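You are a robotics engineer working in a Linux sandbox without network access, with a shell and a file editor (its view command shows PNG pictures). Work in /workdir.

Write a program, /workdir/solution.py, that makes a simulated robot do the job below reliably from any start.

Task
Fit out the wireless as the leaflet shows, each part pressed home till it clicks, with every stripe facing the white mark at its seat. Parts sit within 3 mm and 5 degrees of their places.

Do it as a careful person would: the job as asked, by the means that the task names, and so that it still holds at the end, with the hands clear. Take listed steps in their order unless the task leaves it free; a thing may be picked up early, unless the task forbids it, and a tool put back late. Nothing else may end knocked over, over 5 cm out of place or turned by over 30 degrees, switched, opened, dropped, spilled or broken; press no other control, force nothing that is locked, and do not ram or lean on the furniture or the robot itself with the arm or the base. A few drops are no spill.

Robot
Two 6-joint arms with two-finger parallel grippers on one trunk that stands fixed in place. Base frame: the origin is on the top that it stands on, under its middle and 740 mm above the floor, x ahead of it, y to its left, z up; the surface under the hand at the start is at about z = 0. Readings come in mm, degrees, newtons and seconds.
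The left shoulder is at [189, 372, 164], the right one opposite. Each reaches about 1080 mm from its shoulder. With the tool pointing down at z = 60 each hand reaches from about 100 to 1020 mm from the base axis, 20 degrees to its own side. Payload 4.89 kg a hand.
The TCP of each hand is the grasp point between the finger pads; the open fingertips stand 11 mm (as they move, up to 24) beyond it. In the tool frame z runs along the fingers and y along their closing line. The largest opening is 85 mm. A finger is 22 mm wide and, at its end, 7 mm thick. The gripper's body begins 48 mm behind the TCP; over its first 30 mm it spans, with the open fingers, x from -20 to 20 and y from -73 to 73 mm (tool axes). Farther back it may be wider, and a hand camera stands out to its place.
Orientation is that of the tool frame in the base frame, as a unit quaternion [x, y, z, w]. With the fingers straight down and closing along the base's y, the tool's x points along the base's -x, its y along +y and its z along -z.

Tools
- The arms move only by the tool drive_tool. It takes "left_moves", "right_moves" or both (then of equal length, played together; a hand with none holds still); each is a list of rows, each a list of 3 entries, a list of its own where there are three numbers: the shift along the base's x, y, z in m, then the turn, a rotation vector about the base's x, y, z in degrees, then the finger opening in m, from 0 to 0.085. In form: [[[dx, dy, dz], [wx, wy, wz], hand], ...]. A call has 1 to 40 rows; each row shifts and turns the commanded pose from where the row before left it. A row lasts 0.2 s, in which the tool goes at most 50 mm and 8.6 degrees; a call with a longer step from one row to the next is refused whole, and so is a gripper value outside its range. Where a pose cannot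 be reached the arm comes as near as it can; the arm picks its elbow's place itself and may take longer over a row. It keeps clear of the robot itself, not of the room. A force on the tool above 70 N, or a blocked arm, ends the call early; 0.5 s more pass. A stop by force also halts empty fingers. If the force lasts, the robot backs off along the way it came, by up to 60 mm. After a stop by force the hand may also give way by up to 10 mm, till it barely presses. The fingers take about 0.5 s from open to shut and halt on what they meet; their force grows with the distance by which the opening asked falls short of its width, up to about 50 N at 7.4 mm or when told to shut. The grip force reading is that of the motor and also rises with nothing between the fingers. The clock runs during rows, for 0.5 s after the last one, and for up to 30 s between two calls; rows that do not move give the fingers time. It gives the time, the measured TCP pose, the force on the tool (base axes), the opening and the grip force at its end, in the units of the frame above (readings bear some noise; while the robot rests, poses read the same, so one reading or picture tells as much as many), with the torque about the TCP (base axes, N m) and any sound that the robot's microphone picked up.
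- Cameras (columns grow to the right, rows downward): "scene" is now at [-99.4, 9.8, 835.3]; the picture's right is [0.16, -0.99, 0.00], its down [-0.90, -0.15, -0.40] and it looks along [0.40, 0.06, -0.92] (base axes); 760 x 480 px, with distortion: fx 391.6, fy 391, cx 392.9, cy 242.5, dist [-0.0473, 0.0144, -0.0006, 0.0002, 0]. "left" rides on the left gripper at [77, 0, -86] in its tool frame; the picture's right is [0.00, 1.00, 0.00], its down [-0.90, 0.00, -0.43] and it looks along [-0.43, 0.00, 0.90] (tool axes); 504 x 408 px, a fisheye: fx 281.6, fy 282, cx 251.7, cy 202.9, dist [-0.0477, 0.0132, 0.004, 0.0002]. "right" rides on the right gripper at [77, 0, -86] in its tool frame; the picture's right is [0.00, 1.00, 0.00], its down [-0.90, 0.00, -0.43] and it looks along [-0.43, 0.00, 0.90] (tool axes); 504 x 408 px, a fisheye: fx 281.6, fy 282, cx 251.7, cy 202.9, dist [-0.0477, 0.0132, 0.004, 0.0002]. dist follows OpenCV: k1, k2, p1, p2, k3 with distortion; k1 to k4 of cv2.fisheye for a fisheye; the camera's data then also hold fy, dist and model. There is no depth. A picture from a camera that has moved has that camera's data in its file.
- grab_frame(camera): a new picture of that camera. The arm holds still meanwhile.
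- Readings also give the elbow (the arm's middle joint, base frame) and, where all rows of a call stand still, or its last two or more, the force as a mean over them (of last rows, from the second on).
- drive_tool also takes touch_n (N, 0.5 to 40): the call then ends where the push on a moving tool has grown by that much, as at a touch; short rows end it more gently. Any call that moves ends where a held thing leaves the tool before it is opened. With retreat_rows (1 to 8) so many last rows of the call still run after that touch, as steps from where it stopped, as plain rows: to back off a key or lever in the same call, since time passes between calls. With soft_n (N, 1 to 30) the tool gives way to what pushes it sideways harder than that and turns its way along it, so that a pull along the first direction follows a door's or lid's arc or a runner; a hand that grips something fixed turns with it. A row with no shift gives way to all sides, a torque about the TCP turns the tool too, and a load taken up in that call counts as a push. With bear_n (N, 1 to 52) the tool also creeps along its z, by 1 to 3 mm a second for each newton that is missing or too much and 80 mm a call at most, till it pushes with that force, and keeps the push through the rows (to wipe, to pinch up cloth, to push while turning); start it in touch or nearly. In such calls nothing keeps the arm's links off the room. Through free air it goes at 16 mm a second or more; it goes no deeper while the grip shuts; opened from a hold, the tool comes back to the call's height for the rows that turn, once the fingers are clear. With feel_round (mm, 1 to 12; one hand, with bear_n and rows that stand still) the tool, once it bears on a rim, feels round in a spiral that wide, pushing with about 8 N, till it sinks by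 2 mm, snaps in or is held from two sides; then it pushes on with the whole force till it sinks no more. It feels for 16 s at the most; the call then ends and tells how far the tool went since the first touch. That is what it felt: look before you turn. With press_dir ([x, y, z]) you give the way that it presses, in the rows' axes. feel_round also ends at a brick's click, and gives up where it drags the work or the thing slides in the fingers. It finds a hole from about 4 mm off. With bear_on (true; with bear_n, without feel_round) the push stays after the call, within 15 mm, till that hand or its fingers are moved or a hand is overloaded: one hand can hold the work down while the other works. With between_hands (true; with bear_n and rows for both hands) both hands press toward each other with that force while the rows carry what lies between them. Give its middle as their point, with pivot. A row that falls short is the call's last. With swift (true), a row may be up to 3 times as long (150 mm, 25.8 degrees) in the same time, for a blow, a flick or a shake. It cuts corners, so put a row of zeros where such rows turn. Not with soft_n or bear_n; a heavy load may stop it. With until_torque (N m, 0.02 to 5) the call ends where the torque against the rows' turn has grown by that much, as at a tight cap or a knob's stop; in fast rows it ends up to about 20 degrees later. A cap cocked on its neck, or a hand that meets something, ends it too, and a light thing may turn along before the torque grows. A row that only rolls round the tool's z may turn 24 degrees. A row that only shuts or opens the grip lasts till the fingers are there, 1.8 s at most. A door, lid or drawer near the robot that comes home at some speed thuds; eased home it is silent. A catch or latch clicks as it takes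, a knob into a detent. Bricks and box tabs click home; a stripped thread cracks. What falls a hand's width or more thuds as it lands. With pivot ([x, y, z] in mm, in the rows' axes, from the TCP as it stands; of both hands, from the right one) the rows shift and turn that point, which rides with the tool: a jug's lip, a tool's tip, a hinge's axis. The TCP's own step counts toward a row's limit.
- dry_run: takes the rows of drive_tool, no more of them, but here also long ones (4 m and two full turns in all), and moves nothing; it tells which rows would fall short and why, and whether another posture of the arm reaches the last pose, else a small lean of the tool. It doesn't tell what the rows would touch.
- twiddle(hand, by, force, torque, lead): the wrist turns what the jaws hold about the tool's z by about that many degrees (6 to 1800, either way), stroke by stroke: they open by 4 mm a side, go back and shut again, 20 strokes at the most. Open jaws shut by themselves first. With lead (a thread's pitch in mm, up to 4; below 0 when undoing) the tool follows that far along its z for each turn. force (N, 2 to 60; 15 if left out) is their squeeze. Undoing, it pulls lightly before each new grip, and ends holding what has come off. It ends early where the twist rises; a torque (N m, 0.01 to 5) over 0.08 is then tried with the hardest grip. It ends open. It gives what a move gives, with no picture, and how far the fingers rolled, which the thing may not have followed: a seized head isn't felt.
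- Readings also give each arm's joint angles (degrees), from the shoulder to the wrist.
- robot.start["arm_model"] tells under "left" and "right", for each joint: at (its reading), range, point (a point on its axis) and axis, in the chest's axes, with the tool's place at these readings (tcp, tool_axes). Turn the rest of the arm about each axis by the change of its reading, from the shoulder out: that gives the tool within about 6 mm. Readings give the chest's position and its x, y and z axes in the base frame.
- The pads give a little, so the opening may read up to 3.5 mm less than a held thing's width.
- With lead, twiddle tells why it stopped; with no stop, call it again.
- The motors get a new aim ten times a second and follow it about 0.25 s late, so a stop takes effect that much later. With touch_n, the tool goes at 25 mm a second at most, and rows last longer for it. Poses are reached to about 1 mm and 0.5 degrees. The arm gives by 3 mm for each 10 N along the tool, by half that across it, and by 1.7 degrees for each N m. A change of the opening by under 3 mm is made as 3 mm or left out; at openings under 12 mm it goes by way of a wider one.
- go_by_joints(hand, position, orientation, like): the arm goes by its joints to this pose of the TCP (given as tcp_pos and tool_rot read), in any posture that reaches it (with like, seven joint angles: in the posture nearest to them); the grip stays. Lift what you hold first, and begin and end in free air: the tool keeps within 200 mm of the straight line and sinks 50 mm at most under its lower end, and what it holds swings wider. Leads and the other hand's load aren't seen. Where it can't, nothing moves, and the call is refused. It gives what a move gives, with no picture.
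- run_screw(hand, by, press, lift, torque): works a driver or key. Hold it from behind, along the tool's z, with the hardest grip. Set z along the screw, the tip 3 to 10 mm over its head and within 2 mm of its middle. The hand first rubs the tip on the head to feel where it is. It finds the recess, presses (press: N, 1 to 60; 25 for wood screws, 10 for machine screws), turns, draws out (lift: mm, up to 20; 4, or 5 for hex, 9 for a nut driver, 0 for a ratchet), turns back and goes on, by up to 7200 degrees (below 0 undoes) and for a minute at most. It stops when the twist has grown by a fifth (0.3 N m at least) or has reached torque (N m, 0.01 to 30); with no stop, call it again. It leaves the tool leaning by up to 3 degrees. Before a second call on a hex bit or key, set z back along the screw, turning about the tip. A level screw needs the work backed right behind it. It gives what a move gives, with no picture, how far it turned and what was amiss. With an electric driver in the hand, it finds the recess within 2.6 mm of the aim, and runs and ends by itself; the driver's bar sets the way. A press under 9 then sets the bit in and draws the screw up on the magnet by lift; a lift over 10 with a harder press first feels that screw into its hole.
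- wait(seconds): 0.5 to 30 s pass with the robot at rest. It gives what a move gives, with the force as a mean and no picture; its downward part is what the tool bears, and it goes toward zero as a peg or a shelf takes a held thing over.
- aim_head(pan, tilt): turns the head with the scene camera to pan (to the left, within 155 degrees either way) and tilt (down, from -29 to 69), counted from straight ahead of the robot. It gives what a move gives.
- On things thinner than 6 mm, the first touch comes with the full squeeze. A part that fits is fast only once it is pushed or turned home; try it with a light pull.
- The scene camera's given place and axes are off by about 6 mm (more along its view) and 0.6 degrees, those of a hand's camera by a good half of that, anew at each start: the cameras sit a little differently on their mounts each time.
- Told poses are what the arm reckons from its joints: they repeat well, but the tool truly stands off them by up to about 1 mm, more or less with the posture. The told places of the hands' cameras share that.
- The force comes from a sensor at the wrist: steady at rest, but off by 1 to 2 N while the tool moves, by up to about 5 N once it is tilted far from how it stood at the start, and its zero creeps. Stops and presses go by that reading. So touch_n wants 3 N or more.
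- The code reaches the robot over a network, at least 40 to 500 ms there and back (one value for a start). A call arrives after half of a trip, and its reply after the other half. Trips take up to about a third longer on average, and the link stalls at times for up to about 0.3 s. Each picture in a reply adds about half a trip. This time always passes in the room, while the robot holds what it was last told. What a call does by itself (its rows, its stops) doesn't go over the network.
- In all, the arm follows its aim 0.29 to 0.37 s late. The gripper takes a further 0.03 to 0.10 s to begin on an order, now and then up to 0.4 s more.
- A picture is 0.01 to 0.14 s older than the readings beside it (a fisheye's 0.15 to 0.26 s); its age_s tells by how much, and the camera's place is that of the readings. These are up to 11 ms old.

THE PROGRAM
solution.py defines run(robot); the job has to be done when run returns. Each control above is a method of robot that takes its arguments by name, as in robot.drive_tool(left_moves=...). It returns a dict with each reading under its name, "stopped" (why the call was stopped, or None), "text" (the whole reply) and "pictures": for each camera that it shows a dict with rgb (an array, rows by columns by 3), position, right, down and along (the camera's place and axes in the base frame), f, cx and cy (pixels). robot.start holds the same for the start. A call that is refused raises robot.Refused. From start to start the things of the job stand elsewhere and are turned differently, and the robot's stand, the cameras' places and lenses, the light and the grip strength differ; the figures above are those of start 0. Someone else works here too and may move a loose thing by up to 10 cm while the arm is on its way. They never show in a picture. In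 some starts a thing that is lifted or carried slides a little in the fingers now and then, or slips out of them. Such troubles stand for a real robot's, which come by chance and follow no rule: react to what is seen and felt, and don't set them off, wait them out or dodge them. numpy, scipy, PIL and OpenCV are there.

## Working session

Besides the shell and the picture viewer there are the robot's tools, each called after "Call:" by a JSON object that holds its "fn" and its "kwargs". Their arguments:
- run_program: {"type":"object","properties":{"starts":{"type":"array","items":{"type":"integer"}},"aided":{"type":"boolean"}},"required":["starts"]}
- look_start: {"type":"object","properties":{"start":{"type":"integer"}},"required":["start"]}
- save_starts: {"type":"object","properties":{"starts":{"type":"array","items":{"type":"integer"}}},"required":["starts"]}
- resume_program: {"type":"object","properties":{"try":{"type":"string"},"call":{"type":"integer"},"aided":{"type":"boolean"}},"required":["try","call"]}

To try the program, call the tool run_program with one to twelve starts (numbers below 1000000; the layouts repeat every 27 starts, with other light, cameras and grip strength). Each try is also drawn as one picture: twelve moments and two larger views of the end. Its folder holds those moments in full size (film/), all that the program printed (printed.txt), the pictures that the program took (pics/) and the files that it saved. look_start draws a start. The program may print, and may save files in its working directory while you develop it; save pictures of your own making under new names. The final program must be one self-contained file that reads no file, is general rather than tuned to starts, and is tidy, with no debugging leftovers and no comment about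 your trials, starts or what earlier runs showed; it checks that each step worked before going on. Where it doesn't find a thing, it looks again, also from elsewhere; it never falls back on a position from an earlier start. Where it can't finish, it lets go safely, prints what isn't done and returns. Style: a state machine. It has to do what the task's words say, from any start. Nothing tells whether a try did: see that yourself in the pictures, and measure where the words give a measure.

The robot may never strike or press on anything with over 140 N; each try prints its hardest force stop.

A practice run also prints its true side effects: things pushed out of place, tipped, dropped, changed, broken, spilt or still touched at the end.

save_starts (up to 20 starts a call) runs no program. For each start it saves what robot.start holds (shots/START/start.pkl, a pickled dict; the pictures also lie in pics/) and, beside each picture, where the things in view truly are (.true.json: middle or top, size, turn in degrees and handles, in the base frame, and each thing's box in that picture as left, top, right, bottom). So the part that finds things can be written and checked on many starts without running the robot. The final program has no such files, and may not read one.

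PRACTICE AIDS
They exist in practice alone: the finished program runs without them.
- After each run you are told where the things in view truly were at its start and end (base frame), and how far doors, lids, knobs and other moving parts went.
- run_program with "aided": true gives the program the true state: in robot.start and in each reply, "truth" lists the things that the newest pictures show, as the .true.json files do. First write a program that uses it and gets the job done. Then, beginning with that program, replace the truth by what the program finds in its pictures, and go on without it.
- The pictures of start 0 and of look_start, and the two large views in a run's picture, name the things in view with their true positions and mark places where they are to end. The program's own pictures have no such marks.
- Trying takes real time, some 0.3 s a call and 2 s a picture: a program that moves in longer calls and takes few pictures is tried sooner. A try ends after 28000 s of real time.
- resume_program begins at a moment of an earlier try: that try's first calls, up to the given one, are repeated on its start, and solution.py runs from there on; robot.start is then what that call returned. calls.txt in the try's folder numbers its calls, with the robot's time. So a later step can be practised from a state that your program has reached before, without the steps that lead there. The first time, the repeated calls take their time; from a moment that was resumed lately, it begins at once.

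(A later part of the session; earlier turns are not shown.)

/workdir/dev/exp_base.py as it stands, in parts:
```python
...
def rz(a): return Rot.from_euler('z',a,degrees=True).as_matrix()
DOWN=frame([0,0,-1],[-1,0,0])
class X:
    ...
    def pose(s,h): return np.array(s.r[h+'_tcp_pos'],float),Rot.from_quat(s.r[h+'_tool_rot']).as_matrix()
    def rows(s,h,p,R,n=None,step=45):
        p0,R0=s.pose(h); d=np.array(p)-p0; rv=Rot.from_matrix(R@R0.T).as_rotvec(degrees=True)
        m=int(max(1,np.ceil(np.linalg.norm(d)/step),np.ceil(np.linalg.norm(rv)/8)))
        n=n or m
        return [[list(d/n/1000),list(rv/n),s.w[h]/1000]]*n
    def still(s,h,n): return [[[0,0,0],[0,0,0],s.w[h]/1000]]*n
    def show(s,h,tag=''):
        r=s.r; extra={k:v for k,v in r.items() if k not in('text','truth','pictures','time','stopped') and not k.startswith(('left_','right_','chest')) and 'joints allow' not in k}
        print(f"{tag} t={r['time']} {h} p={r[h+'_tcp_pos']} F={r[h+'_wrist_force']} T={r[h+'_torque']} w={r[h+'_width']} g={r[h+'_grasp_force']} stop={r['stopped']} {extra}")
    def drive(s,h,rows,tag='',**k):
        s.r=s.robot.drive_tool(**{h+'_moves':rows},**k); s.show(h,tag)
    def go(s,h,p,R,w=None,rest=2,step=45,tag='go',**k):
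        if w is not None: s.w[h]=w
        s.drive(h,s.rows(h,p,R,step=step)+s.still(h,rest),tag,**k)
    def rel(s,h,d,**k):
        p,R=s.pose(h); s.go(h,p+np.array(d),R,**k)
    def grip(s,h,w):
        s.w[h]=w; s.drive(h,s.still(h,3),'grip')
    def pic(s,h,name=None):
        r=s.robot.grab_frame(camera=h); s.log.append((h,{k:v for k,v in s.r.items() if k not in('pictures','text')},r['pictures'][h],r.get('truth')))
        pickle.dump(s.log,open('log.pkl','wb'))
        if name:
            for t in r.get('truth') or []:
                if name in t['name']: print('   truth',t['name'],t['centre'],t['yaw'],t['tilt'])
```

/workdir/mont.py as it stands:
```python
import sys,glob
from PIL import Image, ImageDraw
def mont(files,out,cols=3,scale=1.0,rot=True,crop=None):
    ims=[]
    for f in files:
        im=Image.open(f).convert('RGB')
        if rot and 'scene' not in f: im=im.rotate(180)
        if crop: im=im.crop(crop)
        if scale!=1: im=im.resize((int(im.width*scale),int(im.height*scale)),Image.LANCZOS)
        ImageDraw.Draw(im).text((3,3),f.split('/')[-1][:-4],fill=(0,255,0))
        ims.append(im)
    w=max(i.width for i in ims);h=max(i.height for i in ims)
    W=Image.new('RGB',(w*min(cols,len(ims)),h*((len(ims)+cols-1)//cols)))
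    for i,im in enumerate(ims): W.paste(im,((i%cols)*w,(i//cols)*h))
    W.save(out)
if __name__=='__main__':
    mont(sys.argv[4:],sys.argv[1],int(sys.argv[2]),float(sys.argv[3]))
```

```bash
cd /workdir; cat runs/007*/printed.txt | cut -c1-330 | tail -n +12
```

```text
go t=27.7 left p=[330.2, 105.7, 354.1] F=[0.7, -1.1, -1.1] T=[-0.04, 0.05, -0.08] w=84.8 g=0.0 stop=None {}
go t=31.5 left p=[400.7, 350.8, 299.3] F=[0.6, -0.8, 0.7] T=[0.12, 0.07, -0.01] w=84.8 g=0.0 stop=None {}
go t=35.4 right p=[436.7, 17.5, 169.7] F=[-0.1, -0.1, 0.9] T=[0.0, -0.04, 0.01] w=29.7 g=63.4 stop=None {}
  truth [438.0, 17.0, 139.0] -6.0 1
[36.0, 14.3, 0.0, 100.4, 114.9, 90.2, -26.2]
-18.0 [  1.3  -0.5 -30.7]
go t=39.0 right p=[436.7, 17.5, 169.4] F=[-0.4, 0.1, 0.3] T=[-0.02, -0.06, 0.01] w=29.7 g=64.2 stop=None {}
  truth [437.0, 17.0, 138.0] -87.0 1
[  0.3  -0.5 -31.4]
== 6 0 0
pre t=40.4 right p=[442.7, 17.6, 148.5] F=[0.2, 0.2, 0.8] T=[-0.03, 0.03, 0.01] w=29.7 g=64.2 stop=None {}
touch t=41.9 right p=[442.4, 17.5, 145.4] F=[0.3, -0.2, 1.1] T=[0.03, 0.05, 0.03] w=29.7 g=63.4 stop=stopped in row 5 (right hand): the force on the tool changed by as much as was asked; the commanded pose now lies on the row's line, as far along as the tool got {'stopped in row 5 (right hand)': "the force on the tool changed by
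   gap 16.5
  truth [443.0, 17.0, 115.0] -86.0 1
up t=43.3 right p=[442.7, 17.6, 160.2] F=[0.0, -0.1, 0.0] T=[0.01, 0.01, -0.02] w=29.7 g=64.1 stop=None {}
== 3 0 25
pre t=45.2 right p=[439.3, 17.8, 147.9] F=[-0.2, 0.6, 0.8] T=[-0.07, -0.03, 0.02] w=29.7 g=64.2 stop=None {}
touch t=46.9 right p=[438.5, 18.2, 143.1] F=[-1.3, 0.9, 1.6] T=[-0.02, 0.01, 0.01] w=29.7 g=63.8 stop=stopped in row 6 (right hand): the force on the tool changed by as much as was asked; the commanded pose now lies on the row's line, as far along as the tool got {'stopped in row 6 (right hand)': "the force on the tool changed b
   gap 14.2
  truth [439.0, 18.0, 112.0] -61.0 0
up t=48.3 right p=[439.8, 18.5, 157.4] F=[0.1, 0.0, 0.3] T=[-0.01, 0.0, -0.01] w=29.7 g=63.3 stop=None {}
== 2 0 25
pre t=49.6 right p=[437.8, 17.5, 148.6] F=[0.1, 0.1, 0.6] T=[-0.02, 0.01, 0.02] w=29.7 g=63.6 stop=None {}
touch t=51.2 right p=[438.2, 17.6, 143.4] F=[-0.3, -0.1, 1.0] T=[0.07, -0.12, 0.01] w=29.7 g=63.4 stop=stopped in row 5 (right hand): the force on the tool changed by as much as was asked; the commanded pose now lies on the row's line, as far along as the tool got {'stopped in row 5 (right hand)': "the force on the tool changed 
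   gap 14.5
  truth [439.0, 17.0, 113.0] -61.0 0
up t=52.6 right p=[437.8, 17.5, 158.6] F=[0.2, 0.3, -0.1] T=[-0.06, 0.03, -0.01] w=29.7 g=63.6 stop=None {}
== 0 0 25
pre t=54.0 right p=[437.1, 17.2, 147.9] F=[-0.3, 0.1, 0.8] T=[-0.03, -0.05, 0.0] w=29.7 g=64.0 stop=None {}
touch t=55.6 right p=[437.3, 17.4, 143.7] F=[0.1, 0.3, 1.3] T=[0.05, -0.03, 0.02] w=29.7 g=64.0 stop=stopped in row 5 (right hand): the force on the tool changed by as much as was asked; the commanded pose now lies on the row's line, as far along as the tool got {'stopped in row 5 (right hand)': "the force on the tool changed by
   gap 14.8
  truth [438.0, 17.0, 113.0] -62.0 1
up t=57.0 right p=[437.0, 17.4, 158.5] F=[0.0, 0.5, -0.2] T=[-0.07, 0.01, 0.0] w=29.7 g=63.8 stop=None {}
== 0 0 12
pre t=58.5 right p=[436.0, 18.2, 147.4] F=[-0.1, -0.2, 0.7] T=[0.04, -0.01, 0.01] w=29.7 g=63.5 stop=None {}
touch t=61.2 right p=[436.6, 18.4, 132.8] F=[1.1, 0.1, 1.6] T=[0.08, -0.08, 0.01] w=29.7 g=62.8 stop=stopped in row 11 (right hand): the force on the tool changed by as much as was asked; the commanded pose now lies on the row's line, as far along as the tool got {'stopped in row 11 (right hand)': "the force on the tool changed 
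   gap 3.9
  truth [437.0, 18.0, 102.0] -74.0 0
up t=62.6 right p=[436.1, 17.4, 147.7] F=[-0.1, -0.2, 0.1] T=[0.03, -0.02, -0.03] w=29.7 g=64.1 stop=None {}
== 3 0 0
pre t=64.2 right p=[439.4, 18.6, 148.1] F=[-0.2, 0.0, -0.2] T=[-0.01, -0.02, 0.01] w=29.7 g=63.7 stop=None {}
touch t=65.6 right p=[439.6, 18.8, 145.3] F=[-0.6, -0.5, 1.3] T=[0.06, -0.09, 0.01] w=29.7 g=63.5 stop=stopped in row 4 (right hand): the force on the tool changed by as much as was asked; the commanded pose now lies on the row's line, as far along as the tool got {'stopped in row 4 (right hand)': "the force on the tool changed 
   gap 16.4
  truth [440.0, 18.0, 114.0] -86.0 2
up t=67.0 right p=[439.3, 18.7, 160.2] F=[-0.2, 0.2, 0.2] T=[-0.04, -0.02, 0.0] w=29.7 g=64.0 stop=None {}
== 2 0 0
pre t=68.3 right p=[438.5, 17.2, 148.4] F=[-0.3, -0.1, 0.8] T=[0.01, -0.06, 0.01] w=29.7 g=63.6 stop=None {}
touch t=70.9 right p=[437.9, 18.0, 132.8] F=[-0.7, 0.5, 1.2] T=[0.01, -0.02, 0.01] w=29.7 g=63.6 stop=stopped in row 10 (right hand): the force on the tool changed by as much as was asked; the commanded pose now lies on the row's line, as far along as the tool got {'stopped in row 10 (right hand)': "the force on the tool changed
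   gap 3.9
  truth [438.0, 18.0, 102.0] -86.0 0
up t=72.3 right p=[438.0, 17.3, 147.9] F=[0.1, -0.1, 0.1] T=[0.02, 0.02, -0.01] w=29.7 g=63.5 stop=None {}
== 0 0 6
pre t=73.6 right p=[436.8, 17.7, 147.6] F=[0.3, 0.2, 0.0] T=[-0.03, 0.04, 0.0] w=29.7 g=63.6 stop=None {}
touch t=76.2 right p=[436.9, 18.2, 133.1] F=[0.1, 0.6, 1.3] T=[-0.03, -0.04, 0.01] w=29.7 g=64.0 stop=stopped in row 10 (right hand): the force on the tool changed by as much as was asked; the commanded pose now lies on the row's line, as far along as the tool got {'stopped in row 10 (right hand)': "the force on the tool changed
   gap 4.2
  truth [438.0, 18.0, 102.0] -80.0 0
up t=77.6 right p=[437.1, 18.2, 147.6] F=[-0.3, -0.1, 0.0] T=[-0.01, -0.05, -0.02] w=29.7 g=63.9 stop=None {}
== 0 0 0
pre t=78.9 right p=[436.1, 17.9, 148.6] F=[-0.1, -0.1, -0.2] T=[0.0, -0.02, 0.0] w=29.7 g=63.4 stop=None {}
touch t=81.6 right p=[436.7, 18.0, 132.7] F=[0.3, 1.2, 1.7] T=[-0.04, -0.13, 0.02] w=29.7 g=63.8 stop=stopped in row 11 (right hand): the force on the tool changed by as much as was asked; the commanded pose now lies on the row's line, as far along as the tool got {'stopped in row 11 (right hand)': "the force on the tool changed
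   gap 3.8
  truth [437.0, 18.0, 102.0] -86.0 1
up t=83.0 right p=[435.8, 17.8, 147.9] F=[0.0, 0.0, -0.1] T=[0.01, 0.01, 0.0] w=29.7 g=63.1 stop=None {}
push t=84.3 right p=[435.9, 17.9, 144.2] F=[-0.2, -0.5, 0.1] T=[0.07, -0.01, 0.01] w=29.7 g=63.6 stop=None {}
   gap 15.3
push t=85.6 right p=[436.2, 17.8, 142.8] F=[1.0, 0.9, 1.9] T=[0.07, -0.04, 0.0] w=29.7 g=63.9 stop=None {}
   gap 13.9
push t=86.9 right p=[436.6, 18.1, 138.7] F=[0.3, 1.0, 1.0] T=[0.07, -0.17, 0.01] w=29.7 g=63.3 stop=None {}
   gap 9.8
push t=88.2 right p=[436.5, 17.9, 136.3] F=[1.4, 2.9, 1.1] T=[0.16, -0.17, 0.02] w=29.7 g=63.4 stop=None {}
   gap 7.4
push t=89.5 right p=[436.4, 17.7, 132.9] F=[3.9, 2.5, 0.8] T=[0.09, -0.21, 0.03] w=29.7 g=63.5 stop=None {}
   gap 4.0
push t=90.8 right p=[436.6, 17.9, 132.7] F=[2.3, 1.9, 7.4] T=[-0.04, -0.12, 0.03] w=29.7 g=63.4 stop=None {}
   gap 3.8
push t=92.2 right p=[436.6, 18.0, 132.6] F=[1.5, 1.0, 14.3] T=[-0.09, -0.03, 0.03] w=29.7 g=63.6 stop=None {}
   gap 3.7
push t=93.5 right p=[436.8, 17.8, 132.5] F=[-0.9, 0.9, 21.2] T=[0.03, 0.01, 0.03] w=29.7 g=64.1 stop=None {}
   gap 3.6
  truth [437.0, 18.0, 102.0] -86.0 1
still t=94.9 right p=[436.8, 18.1, 132.5] F=[-0.3, 0.2, 21.0] T=[-0.12, 0.02, 0.03] w=29.7 g=63.2 stop=None {}
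```

```bash
cd /workdir; sed -i "s/stop={r\['stopped'\]} {extra}/stop={(r['stopped'] or '')[:75]} { {k:v for k,v in extra.items() if not k.startswith('stopped')} }/" dev/exp_base.py; cat dev/exp_base.py > solution.py; cat >> solution.py <<'E'
def run(robot):
    x=X(robot); x.w['right']=0
    def truth():
        r=robot.grab_frame(camera='right')
        t=[t for t in r['truth'] if 'gold' in t['name']][0]; print('  truth',t['centre'],t['yaw'],t['tilt'],t['foot_top_z']); return t
    x.drive('right',[[[0,0,.003],[0,0,0],0]]*3,tag='relax')
    x.drive('right',[[[0,0,0],[0,0,2],0]]*4,tag='twist'); truth()
    for i in range(8):
        x.drive('right',[[[0,0,-.001],[0,0,0],0]]*3,tag='push')
        if abs(x.r['right_wrist_force'][2])>50 or 'heard' in x.r: break
    truth()
    x.drive('right',[[[0,0,-.001],[0,0,0],0]]*3,tag='push'); truth()
    x.drive('right',x.still('right',3),tag='still')
    x.grip('right',45); truth()
    x.rel('right',[0,0,60]); truth()
    x.go('right',[300,-100,250],DOWN); truth()
E
```

```text
(no output)
```

Call:
{"fn": "resume_program", "kwargs": {"try": "007_start36", "call": 63, "aided": true}}

```text
start 36: the program ran to its end; ended at 114 s after 18 calls; force stops 0; side effects: none; picture: runs/008_start36/film.png
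truly, at the start (base frame, mm): wireless case middle [391.0, -46.0, 33.0], turned -86.0 degrees; red valve middle [181.0, 228.0, 15.0], turned 94.0 degrees; gold valve middle [427.0, 390.0, 15.0], turned -33.0 degrees; grey valve middle [222.0, 398.0, 18.0], turned 156.0 degrees; clear valve middle [136.0, -102.0, 19.0], turned -105.0 degrees; blue valve middle [438.0, -515.0, 17.0], turned -87.0 degrees; green coil middle [424.0, 280.0, 15.0], turned 116.0 degrees; screening can middle [421.0, 186.0, 22.0], turned -73.0 degrees; orange coil middle [542.0, -306.0, 15.0], turned -55.0 degrees; screening can middle [402.0, -295.0, 22.0], turned 146.0 degrees; fluted knob middle [353.0, 284.0, 9.0], turned -64.0 degrees; fluted knob middle [196.0, -249.0, 9.0], turned 155.0 degrees; tuning dial middle [320.0, -466.0, 11.0], turned -110.0 degrees; wireless leaflet middle [626.0, -21.0, 133.0], turned -91.0 degrees; coffer lid middle [645.0, -475.0, 59.0], turned to -0.0 degrees (shut 0.0, open 100.0); short valve rack middle [266.0, -315.0, 11.0], turned -90.0 degrees
truly, at the end (base frame, mm): wireless case middle [391.0, -46.0, 33.0], turned -86.0 degrees; red valve middle [181.0, 228.0, 15.0], turned 94.0 degrees; gold valve middle [438.0, 18.0, 101.0], turned -78.0 degrees; grey valve middle [222.0, 398.0, 18.0], turned 156.0 degrees; clear valve middle [136.0, -102.0, 19.0], turned -105.0 degrees; blue valve middle [438.0, -515.0, 17.0], turned -87.0 degrees; green coil middle [424.0, 280.0, 15.0], turned 116.0 degrees; screening can middle [421.0, 186.0, 22.0], turned -73.0 degrees; orange coil middle [542.0, -306.0, 15.0], turned -55.0 degrees; screening can middle [402.0, -295.0, 22.0], turned 146.0 degrees; fluted knob middle [353.0, 284.0, 9.0], turned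 -64.0 degrees; fluted knob middle [196.0, -249.0, 9.0], turned 155.0 degrees; tuning dial middle [320.0, -466.0, 11.0], turned -110.0 degrees; long valve rack middle [266.0, 300.0, 11.0], turned -90.0 degrees; short valve rack middle [266.0, -315.0, 11.0], turned -90.0 degrees; wireless leaflet middle [626.0, -21.0, 133.0], turned -91.0 degrees
truly, parts that move: coffer lid turns from 0 (shut) to 100 (open) degrees: -0 at the start, -0 to -0 on the way, -0 at the end
relax t=96.2 right p=[436.4, 18.1, 133.1] F=[3.4, 2.1, 0.7] T=[0.07, -0.21, 0.03] w=29.7 g=63.7 stop= {}
twist t=97.7 right p=[436.3, 17.9, 133.1] F=[2.8, 2.1, 0.5] T=[0.03, -0.22, 0.0] w=29.7 g=63.3 stop= {}
  truth [437.0, 18.0, 102.0] -78.0 1 [52.0, 152.0]
push t=99.1 right p=[436.5, 18.0, 132.9] F=[1.6, 1.4, 7.2] T=[-0.04, -0.15, 0.01] w=29.7 g=63.7 stop= {}
push t=100.4 right p=[436.5, 18.2, 132.8] F=[0.9, 0.8, 14.1] T=[-0.11, -0.09, 0.01] w=29.7 g=63.7 stop= {}
push t=101.7 right p=[436.7, 18.5, 132.7] F=[-0.1, -0.2, 20.4] T=[-0.13, -0.04, 0.0] w=29.7 g=63.7 stop= {}
push t=103.0 right p=[437.1, 18.5, 132.6] F=[-1.9, -1.1, 27.6] T=[-0.12, 0.0, -0.01] w=29.7 g=63.5 stop= {}
push t=104.3 right p=[437.1, 18.7, 131.7] F=[-2.3, 0.7, 29.7] T=[-0.18, 0.15, -0.02] w=29.7 g=64.1 stop= {'heard': 'snap'}
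  truth [438.0, 18.0, 101.0] -78.0 0 [51.0, 150.0]
push t=105.7 right p=[437.0, 18.7, 131.6] F=[-2.2, 0.3, 38.4] T=[-0.17, 0.17, -0.02] w=29.7 g=64.4 stop= {}
  truth [438.0, 18.0, 101.0] -78.0 0 [51.0, 150.0]
still t=107.2 right p=[437.0, 18.7, 131.6] F=[-2.6, 0.4, 38.3] T=[-0.19, 0.11, -0.03] w=29.7 g=63.5 stop= {}
grip t=109.5 right p=[437.0, 18.7, 131.6] F=[0.0, 0.1, 0.0] T=[-0.03, 0.01, 0.01] w=44.8 g=0.1 stop= {}
  truth [438.0, 18.0, 101.0] -78.0 0 [51.0, 150.0]
go t=111.1 right p=[436.4, 17.1, 174.8] F=[-0.1, 0.6, -0.4] T=[-0.07, -0.02, 0.0] w=44.8 g=0.0 stop= {}
  truth [438.0, 18.0, 101.0] -78.0 0 [51.0, 150.0]
go t=113.5 right p=[299.5, -99.5, 249.3] F=[-0.2, 0.6, -0.5] T=[-0.08, -0.01, 0.0] w=44.8 g=0.0 stop= {}
  truth [438.0, 18.0, 101.0] -78.0 0 [51.0, 150.0]
```

```bash
cd /workdir; cat runs/008*/printed.txt | cut -c1-330 | head -20
```

```text
relax t=96.2 right p=[436.4, 18.1, 133.1] F=[3.4, 2.1, 0.7] T=[0.07, -0.21, 0.03] w=29.7 g=63.7 stop= {}
twist t=97.7 right p=[436.3, 17.9, 133.1] F=[2.8, 2.1, 0.5] T=[0.03, -0.22, 0.0] w=29.7 g=63.3 stop= {}
  truth [437.0, 18.0, 102.0] -78.0 1 [52.0, 152.0]
push t=99.1 right p=[436.5, 18.0, 132.9] F=[1.6, 1.4, 7.2] T=[-0.04, -0.15, 0.01] w=29.7 g=63.7 stop= {}
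push t=100.4 right p=[436.5, 18.2, 132.8] F=[0.9, 0.8, 14.1] T=[-0.11, -0.09, 0.01] w=29.7 g=63.7 stop= {}
push t=101.7 right p=[436.7, 18.5, 132.7] F=[-0.1, -0.2, 20.4] T=[-0.13, -0.04, 0.0] w=29.7 g=63.7 stop= {}
push t=103.0 right p=[437.1, 18.5, 132.6] F=[-1.9, -1.1, 27.6] T=[-0.12, 0.0, -0.01] w=29.7 g=63.5 stop= {}
push t=104.3 right p=[437.1, 18.7, 131.7] F=[-2.3, 0.7, 29.7] T=[-0.18, 0.15, -0.02] w=29.7 g=64.1 stop= {'heard': 'snap'}
  truth [438.0, 18.0, 101.0] -78.0 0 [51.0, 150.0]
push t=105.7 right p=[437.0, 18.7, 131.6] F=[-2.2, 0.3, 38.4] T=[-0.17, 0.17, -0.02] w=29.7 g=64.4 stop= {}
  truth [438.0, 18.0, 101.0] -78.0 0 [51.0, 150.0]
still t=107.2 right p=[437.0, 18.7, 131.6] F=[-2.6, 0.4, 38.3] T=[-0.19, 0.11, -0.03] w=29.7 g=63.5 stop= {}
grip t=109.5 right p=[437.0, 18.7, 131.6] F=[0.0, 0.1, 0.0] T=[-0.03, 0.01, 0.01] w=44.8 g=0.1 stop= {}
  truth [438.0, 18.0, 101.0] -78.0 0 [51.0, 150.0]
go t=111.1 right p=[436.4, 17.1, 174.8] F=[-0.1, 0.6, -0.4] T=[-0.07, -0.02, 0.0] w=44.8 g=0.0 stop= {}
  truth [438.0, 18.0, 101.0] -78.0 0 [51.0, 150.0]
go t=113.5 right p=[299.5, -99.5, 249.3] F=[-0.2, 0.6, -0.5] T=[-0.08, -0.01, 0.0] w=44.8 g=0.0 stop= {}
  truth [438.0, 18.0, 101.0] -78.0 0 [51.0, 150.0]
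```

```bash
cd /workdir
cat > dev/kin0.py <<'E'
import numpy as np
def fk(q,side):
    j1,j2,j3,j4,j5,j6=np.radians(q); e=np.array([np.cos(j1),np.sin(j1),0]); l=np.array([-e[1],e[0],0]); z=np.array([0,0,1.])
    u=lambda a:np.sin(a)*e+np.cos(a)*z
    ph=j2+j3-j4+np.pi/2; d=u(ph)
    W=np.array([60,-420,164.])+134*l+425*u(j2)+392*u(j2+j3)+100*d
    zt=np.cos(j5)*l+np.sin(j5)*u(ph+np.pi/2); xt=-np.cos(j6)*d-np.sin(j6)*np.cross(zt,d)
    R=np.stack([xt,np.cross(zt,xt),zt],1); p=W+242*zt
    if side=='left': M=np.diag([1,-1,1.]); R=M@R@M; p=M@p
    return p,R
if __name__=='__main__':
    import pickle
    from scipy.spatial.transform import Rotation as Rot
    for h,r,_,_ in pickle.load(open('runs/005_start9/log.pkl','rb'))[::3]:
        for s in('left','right'):
            q=np.delete(r[s+'_joint angles'],2); p,R=fk(q,s)
            print(s,q,np.round(p-r[s+'_tcp_pos'],1),np.round((Rot.from_matrix(R)*Rot.from_quat(r[s+'_tool_rot']).inv()).as_rotvec(degrees=True),2))
E
python3 dev/kin0.py | head -14
cat dev/exp_base.py > solution.py; cat >> solution.py <<'E'
def run(robot):
    x=X(robot)
    def both(pl,pr,yl=0,yr=0,rest=2):
        n=max(len(x.rows('left',pl,rz(yl)@DOWN)),len(x.rows('right',pr,rz(yr)@DOWN)))
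        x.r=robot.drive_tool(left_moves=x.rows('left',pl,rz(yl)@DOWN,n)+x.still('left',rest),right_moves=x.rows('right',pr,rz(yr)@DOWN,n)+x.still('right',rest))
        if x.r['stopped'] or 'reach' in x.r['text']: x.show('left')
    l,_=x.pose('left'); r,_=x.pose('right')
    both([l[0],l[1],380],[r[0],r[1],380],rest=0)
    both([430,400,370],[430,-130,370]); x.pic('left'); x.pic('right')
    both([250,540,370],[190,-130,370]); x.pic('left'); x.pic('right')
    both([430,400,370],[430,-400,370],rest=0)
    both([430,130,370],[430,-400,370]); x.pic('left'); x.pic('right')
    both([190,130,370],[270,-480,370]); x.pic('left'); x.pic('right')
    c=[t['centre'] for L in x.log for t in L[3] if t['name']=='wireless case'][0]
    c=np.array([c[0],c[1],200.])
    both([350,420,370],[350,-420,370],rest=0)
    for h,home,sg in(('left',[350,420,370],-1),('right',[350,-420,370],1)):
        for y in(0,90*sg,170*sg):
            x.go(h,c+rz(y)@[10,0,0],rz(y)@DOWN,rest=3); x.pic(h)
        x.go(h,home,DOWN,rest=0)
E
```

```text
left [ -19.3   -4.5  137.1  132.7   90.  -139.2] [ 0.5 -0.   0.3] [-0.02  0.   -0.  ]
right [-13.1 -31.7 116.4  84.6  90.  -13.1] [-0.2 -0.  -0.5] [-0.09  0.1   0.  ]
left [ -19.3  -17.6  119.   101.2   90.1 -139.5] [ 0.   0.  -0.3] [ 0.04 -0.03 -0.05]
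right [-13.1 -31.7 116.4  84.6  89.9 -13.1] [-0.1  0.4 -0.4] [ 0.01  0.07 -0.  ]
left [ 19.9 -17.  128.4 130.2  48.2 -62.6] [-0.2 -0.3  0.2] [-0.04 -0.03 -0.07]
right [  4.9 -29.6 119.3  94.6  45.5   7. ] [0.  0.  0.2] [ 0.05 -0.02  0.02]
left [ 19.9 -17.  128.4 130.2  48.2 -62.6] [-0.3 -0.3  0.1] [-0.04 -0.03 -0.07]
right [ 14.8 -22.5 126.3 118.3  46.6  20.5] [-0.   0.1 -0. ] [ 0.01  0.06 -0.  ]
left [ 19.9 -17.  128.4 130.2  48.3 -62.7] [-0.  -0.   0.1] [-0.05 -0.03 -0.07]
right [ 14.8 -22.5 126.3 118.4  46.6  20.5] [0.3 0.1 0.2] [ 0.04 -0.04 -0.  ]
left [ 15.4 -22.9 122.6 114.6  47.  -68.5] [0.4 0.3 0.4] [ 0.05 -0.08  0.06]
right [ 15.3 -22.4 125.9 118.2  47.5  80.8] [-0.4  0.3 -0.3] [-0.04 -0.04  0.01]
left [ 15.4 -22.9 122.6 114.6  47.  -68.5] [0.4 0.3 0.4] [ 0.05 -0.08  0.06]
right [ 15.  -22.5 126.3 118.5  47.  140.9] [-0.2 -0.3 -0.5] [-0.08  0.08 -0.06]
```

Call:
{"fn": "run_program", "kwargs": {"starts": [0,1,2], "aided": true}}

```text
start 0: the program ran to its end; ended at 49 s after 29 calls; force stops 0; side effects: none; picture: runs/009_start0/film.png
truly, at the start (base frame, mm): wireless case middle [336.0, 135.0, 33.0], turned -90.0 degrees; red valve middle [195.0, 508.0, 15.0], turned 22.0 degrees; gold valve middle [320.0, 346.0, 15.0], turned 13.0 degrees; grey valve middle [267.0, 610.0, 21.0], turned 56.0 degrees; clear valve middle [426.0, -360.0, 19.0], turned 66.0 degrees; blue valve middle [149.0, 164.0, 17.0], turned -154.0 degrees; green coil middle [401.0, 453.0, 15.0], turned 109.0 degrees; screening can middle [171.0, 269.0, 22.0], turned 114.0 degrees; orange coil middle [391.0, -251.0, 15.0], turned -88.0 degrees; screening can middle [417.0, -163.0, 22.0], turned 108.0 degrees; fluted knob middle [157.0, 353.0, 9.0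], turned -176.0 degrees; fluted knob middle [139.0, -44.0, 9.0], turned 81.0 degrees; tuning dial middle [118.0, -276.0, 11.0], turned 154.0 degrees; wireless leaflet middle [606.0, 204.0, 133.0], turned -97.0 degrees; stall preserve middle [491.0, 1026.0, 53.0], turned -91.0 degrees; short valve rack middle [266.0, -165.0, 11.0], turned -90.0 degrees
truly, at the end (base frame, mm): wireless case middle [336.0, 135.0, 33.0], turned -90.0 degrees; red valve middle [195.0, 508.0, 15.0], turned 22.0 degrees; gold valve middle [320.0, 346.0, 15.0], turned 13.0 degrees; grey valve middle [267.0, 610.0, 21.0], turned 56.0 degrees; clear valve middle [426.0, -360.0, 19.0], turned 66.0 degrees; blue valve middle [149.0, 164.0, 17.0], turned -154.0 degrees; green coil middle [401.0, 453.0, 15.0], turned 109.0 degrees; screening can middle [171.0, 269.0, 22.0], turned 114.0 degrees; orange coil middle [391.0, -251.0, 15.0], turned -88.0 degrees; screening can middle [417.0, -163.0, 22.0], turned 108.0 degrees; fluted knob middle [157.0, 353.0, 9.0], turned -176.0 degrees; fluted knob middle [139.0, -44.0, 9.0], turned 81.0 degrees; tuning dial middle [118.0, -276.0, 11.0], turned 154.0 degrees; long valve rack middle [266.0, 450.0, 11.0], turned -90.0 degrees; wireless leaflet middle [606.0, 204.0, 133.0], turned -97.0 degrees; coffer lid middle [645.0, -325.0, 59.0], turned to -0.0 degrees (shut 0.0, open 100.0)
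truly, parts that move: coffer lid turns from 0 (shut) to 100 (open) degrees: -0 at the start, -0 to -0 on the way, -0 at the end
 t=6.2 left p=[275.5, 521.3, 371.0] F=[0.5, -1.1, 0.1] T=[0.13, 0.03, -0.02] w=85.3 g=0.0 stop=stopped in row 7 (right hand): the arm was blocked (forearm on something ou {'the right forearm leant on something, up to 132 N': '', 'head pan, tilt': [9.2, 66.3], 'hardest press of base, trunk or arm so far': '91 N', 'stops so far': 1}
go t=19.2 left p=[346.7, 134.8, 199.6] F=[0.2, -0.7, 0.1] T=[0.09, 0.04, 0.0] w=85.3 g=0.0 stop= {'head pan, tilt': [9.2, 66.3], 'hardest press of base, trunk or arm so far': '91 N', 'stops so far': 1}
go t=23.1 left p=[335.8, 125.3, 199.4] F=[0.9, 0.2, -0.5] T=[-0.01, 0.14, 0.01] w=85.3 g=0.2 stop= {'head pan, tilt': [9.2, 66.3], 'hardest press of base, trunk or arm so far': '91 N', 'stops so far': 1}
go t=26.7 left p=[326.2, 132.8, 200.8] F=[0.3, -0.8, -0.3] T=[0.12, 0.04, 0.0] w=85.3 g=0.1 stop= {'head pan, tilt': [9.2, 66.3], 'hardest press of base, trunk or arm so far': '91 N', 'stops so far': 1}
go t=32.0 left p=[349.9, 420.6, 369.8] F=[1.1, -0.6, 0.1] T=[0.09, 0.16, 0.0] w=85.3 g=0.0 stop= {'head pan, tilt': [9.2, 66.3], 'hardest press of base, trunk or arm so far': '91 N', 'stops so far': 1}
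go t=35.9 right p=[346.5, 134.7, 199.4] F=[-0.4, -0.7, -0.3] T=[0.11, -0.06, 0.0] w=85.3 g=0.1 stop= {'head pan, tilt': [9.2, 66.3], 'hardest press of base, trunk or arm so far': '91 N', 'stops so far': 1}
go t=39.8 right p=[336.4, 145.8, 199.6] F=[0.2, -0.9, 0.3] T=[0.14, 0.04, 0.0] w=85.3 g=0.1 stop= {'head pan, tilt': [9.2, 66.3], 'hardest press of base, trunk or arm so far': '91 N', 'stops so far': 1}
go t=43.4 right p=[326.0, 136.8, 199.4] F=[0.3, 0.0, 0.0] T=[0.01, 0.06, 0.0] w=85.3 g=0.2 stop= {'head pan, tilt': [9.2, 66.3], 'hardest press of base, trunk or arm so far': '91 N', 'stops so far': 1}
go t=48.9 right p=[350.0, -419.9, 371.1] F=[0.1, -0.1, -0.6] T=[0.01, 0.01, 0.0] w=85.3 g=0.1 stop= {'head pan, tilt': [9.2, 66.3], 'hardest press of base, trunk or arm so far': '91 N', 'stops so far': 1}

start 1: the program ran to its end; ended at 50 s after 29 calls; force stops 0; side effects: none; picture: runs/009_start1/film.png
truly, at the start (base frame, mm): wireless case middle [297.0, -67.0, 33.0], turned -28.0 degrees; red valve middle [152.0, 254.0, 15.0], turned -33.0 degrees; gold valve middle [253.0, 173.0, 15.0], turned -10.0 degrees; grey valve middle [425.0, 308.0, 18.0], turned 108.0 degrees; clear valve middle [292.0, -509.0, 19.0], turned -67.0 degrees; blue valve middle [324.0, -448.0, 17.0], turned 23.0 degrees; green coil middle [469.0, 252.0, 16.0], turned 26.0 degrees; screening can middle [330.0, 196.0, 22.0], turned 152.0 degrees; orange coil middle [390.0, -350.0, 15.0], turned 48.0 degrees; screening can middle [399.0, -280.0, 22.0], turned 152.0 degrees; fluted knob middle [286.0, 371.0, 9.0], turned -68.0 degrees; fluted knob middle [443.0, -473.0, 9.0], turned -3.0 degrees; tuning dial middle [532.0, -309.0, 11.0], turned -52.0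 degrees; wireless leaflet middle [622.0, -36.0, 133.0], turned -88.0 degrees; coffer lid middle [645.0, -525.0, 59.0], turned to -0.0 degrees (shut 0.0, open 100.0); spares coffer middle [646.0, -525.0, 28.0], turned -84.0 degrees
truly, at the end (base frame, mm): wireless case middle [297.0, -67.0, 33.0], turned -28.0 degrees; red valve middle [152.0, 254.0, 15.0], turned -33.0 degrees; gold valve middle [253.0, 173.0, 15.0], turned -10.0 degrees; grey valve middle [425.0, 308.0, 18.0], turned 108.0 degrees; clear valve middle [292.0, -509.0, 19.0], turned -67.0 degrees; blue valve middle [324.0, -448.0, 17.0], turned 23.0 degrees; green coil middle [469.0, 252.0, 16.0], turned 26.0 degrees; screening can middle [330.0, 196.0, 22.0], turned 152.0 degrees; orange coil middle [390.0, -350.0, 15.0], turned 48.0 degrees; screening can middle [399.0, -280.0, 22.0], turned 152.0 degrees; fluted knob middle [286.0, 371.0, 9.0], turned -68.0 degrees; fluted knob middle [443.0, -473.0, 9.0], turned -3.0 degrees; tuning dial middle [532.0, -309.0, 11.0], turned -52.0 degrees; short valve rack middle [227.0, -404.0, 11.0], turned -54.0 degrees; long valve rack middle [208.0, 226.0, 11.0], turned -90.0 degrees; coffer lid middle [645.0, -525.0, 59.0], turned to -0.0 degrees (shut 0.0, open 100.0)
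truly, parts that move: coffer lid turns from 0 (shut) to 100 (open) degrees: -0 at the start, -0 to -0 on the way, -0 at the end
go t=20.8 left p=[307.0, -67.6, 199.8] F=[0.3, 0.2, 0.0] T=[-0.03, 0.05, 0.03] w=85.2 g=0.0 stop= {}
go t=24.8 left p=[297.6, -77.6, 199.6] F=[0.4, 0.5, 0.0] T=[-0.06, 0.05, 0.01] w=85.2 g=0.1 stop= {}
go t=28.5 left p=[288.2, -68.6, 200.0] F=[0.1, 0.2, -0.3] T=[-0.01, 0.01, 0.01] w=85.2 g=0.0 stop= {}
go t=33.7 left p=[349.2, 420.3, 369.1] F=[-0.1, -0.5, -0.4] T=[0.09, -0.02, 0.02] w=85.2 g=0.0 stop= {}
go t=36.9 right p=[307.1, -67.7, 200.1] F=[-0.6, -0.2, 0.0] T=[0.02, -0.09, 0.02] w=85.2 g=0.0 stop= {}
go t=40.8 right p=[297.7, -56.7, 200.5] F=[-0.7, 0.4, 0.5] T=[-0.04, -0.09, 0.0] w=85.2 g=0.1 stop= {}
go t=44.5 right p=[286.9, -65.7, 200.0] F=[-0.5, 0.2, 0.2] T=[-0.03, -0.07, 0.0] w=85.2 g=0.0 stop= {}
go t=49.7 right p=[349.9, -420.1, 369.6] F=[-0.3, 0.1, 0.6] T=[-0.02, -0.02, -0.01] w=85.2 g=0.1 stop= {}

start 2: the program ran to its end; ended at 48 s after 29 calls; force stops 0; side effects: none; picture: runs/009_start2/film.png
truly, at the start (base frame, mm): wireless case middle [361.0, 107.0, 33.0], turned -93.0 degrees; red valve middle [204.0, 486.0, 15.0], turned -123.0 degrees; gold valve middle [182.0, 300.0, 15.0], turned -38.0 degrees; grey valve middle [246.0, 637.0, 18.0], turned 129.0 degrees; clear valve middle [192.0, -124.0, 19.0], turned -13.0 degrees; blue valve middle [179.0, -34.0, 17.0], turned -98.0 degrees; green coil middle [408.0, 362.0, 15.0], turned -44.0 degrees; screening can middle [468.0, 540.0, 22.0], turned 44.0 degrees; orange coil middle [391.0, -149.0, 15.0], turned 2.0 degrees; screening can middle [268.0, -343.0, 22.0], turned 158.0 degrees; fluted knob middle [372.0, 451.0, 9.0], turned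 -107.0 degrees; fluted knob middle [479.0, -185.0, 9.0], turned 137.0 degrees; tuning dial middle [158.0, -256.0, 11.0], turned 16.0 degrees; wireless leaflet middle [590.0, 98.0, 133.0], turned -92.0 degrees; long valve rack middle [275.0, 501.0, 11.0], turned -90.0 degrees; short valve rack middle [266.0, -165.0, 11.0], turned -90.0 degrees
truly, at the end (base frame, mm): wireless case middle [361.0, 107.0, 33.0], turned -93.0 degrees; red valve middle [204.0, 486.0, 15.0], turned -123.0 degrees; gold valve middle [182.0, 300.0, 15.0], turned -38.0 degrees; grey valve middle [246.0, 637.0, 18.0], turned 129.0 degrees; clear valve middle [192.0, -124.0, 19.0], turned -13.0 degrees; blue valve middle [179.0, -34.0, 17.0], turned -98.0 degrees; green coil middle [408.0, 362.0, 15.0], turned -44.0 degrees; screening can middle [468.0, 540.0, 22.0], turned 44.0 degrees; orange coil middle [391.0, -149.0, 15.0], turned 2.0 degrees; screening can middle [268.0, -343.0, 22.0], turned 158.0 degrees; fluted knob middle [372.0, 451.0, 9.0], turned -107.0 degrees; fluted knob middle [479.0, -185.0, 9.0], turned 137.0 degrees; tuning dial middle [158.0, -256.0, 11.0], turned 16.0 degrees; long valve rack middle [275.0, 501.0, 11.0], turned -90.0 degrees; coffer lid middle [645.0, -325.0, 59.0], turned to -0.0 degrees (shut 0.0, open 100.0); short valve rack middle [266.0, -165.0, 11.0], turned -90.0 degrees
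truly, parts that move: coffer lid turns from 0 (shut) to 100 (open) degrees: -0 at the start, -0 to -0 on the way, -0 at the end
 t=5.5 left p=[276.8, 518.7, 369.6] F=[0.2, 0.9, 0.6] T=[-0.15, 0.03, 0.02] w=85.1 g=0.0 stop=stopped in row 7 (right hand): the arm was blocked (forearm on something ou {'the right forearm leant on something, up to 132 N': '', 'hardest press of base, trunk or arm so far': '71 N', 'stops so far': 1}
go t=18.8 left p=[370.8, 106.3, 199.3] F=[0.1, 0.6, -0.1] T=[-0.08, 0.04, 0.01] w=85.1 g=0.1 stop= {'hardest press of base, trunk or arm so far': '71 N', 'stops so far': 1}
go t=22.7 left p=[361.1, 96.7, 200.5] F=[0.1, 0.5, 0.1] T=[-0.08, 0.02, 0.0] w=85.1 g=0.0 stop= {'hardest press of base, trunk or arm so far': '71 N', 'stops so far': 1}
go t=26.3 left p=[352.2, 105.1, 200.9] F=[-0.1, 0.3, 0.2] T=[-0.04, -0.01, 0.0] w=85.1 g=0.0 stop= {'hardest press of base, trunk or arm so far': '71 N', 'stops so far': 1}
go t=31.6 left p=[349.5, 420.0, 370.7] F=[0.2, 0.0, -0.4] T=[-0.02, 0.04, 0.0] w=85.1 g=0.1 stop= {'hardest press of base, trunk or arm so far': '71 N', 'stops so far': 1}
go t=35.6 right p=[370.8, 107.6, 200.0] F=[-0.3, -0.3, 0.1] T=[0.02, -0.04, -0.01] w=85.1 g=0.1 stop= {'hardest press of base, trunk or arm so far': '71 N', 'stops so far': 1}
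go t=39.4 right p=[361.5, 117.0, 199.9] F=[-0.1, 0.1, 0.0] T=[-0.01, 0.0, 0.01] w=85.1 g=0.0 stop= {'hardest press of base, trunk or arm so far': '71 N', 'stops so far': 1}
go t=43.1 right p=[351.0, 108.2, 200.5] F=[0.3, 0.6, 0.0] T=[-0.09, 0.05, 0.0] w=85.1 g=0.1 stop= {'hardest press of base, trunk or arm so far': '71 N', 'stops so far': 1}
go t=48.4 right p=[351.1, -420.4, 369.5] F=[-0.2, 0.6, -0.2] T=[-0.1, -0.03, 0.01] w=85.1 g=0.0 stop= {'hardest press of base, trunk or arm so far': '71 N', 'stops so far': 1}
```

```bash
cd /workdir; ls -la --time-style=full-iso runs/0{09,10,11}*/{solution.py,printed.txt}
```

```text
-rw-r--r-- 1 agent agent 1960 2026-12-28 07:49:39.177014803 +0000 runs/009_start0/printed.txt
-rw-r--r-- 1 agent agent 3438 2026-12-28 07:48:48.305736171 +0000 runs/009_start0/solution.py
-rw-r--r-- 1 agent agent  824 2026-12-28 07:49:36.965014902 +0000 runs/009_start1/printed.txt
-rw-r--r-- 1 agent agent 3438 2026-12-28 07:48:48.153851333 +0000 runs/009_start1/solution.py
-rw-r--r-- 1 agent agent 1686 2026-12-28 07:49:37.673014870 +0000 runs/009_start2/printed.txt
-rw-r--r-- 1 agent agent 3438 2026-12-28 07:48:48.519962513 +0000 runs/009_start2/solution.pyls: cannot access 'runs/010*/solution.py': No such file or directory
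ls: cannot access 'runs/010*/printed.txt': No such file or directory
ls: cannot access 'runs/011*/solution.py': No such file or directory
ls: cannot access 'runs/011*/printed.txt': No such file or directory
```

```bash
cd /workdir; F=($(ls runs/009_start0/pics/*.png | tail -n +4)); python3 mont.py v/a.png 3 1 ${F[@]:0:8} runs/009_start2/film/$(ls runs/009_start2/film | sed -n 2p); ls runs/009_start2/film
```

```text
00_0s.png
01_6s.png
02_6s.png
03_11s.png
04_16s.png
05_23s.png
06_23s.png
07_32s.png
08_39s.png
09_48s.png
10_48s.png
11_48s.png
```

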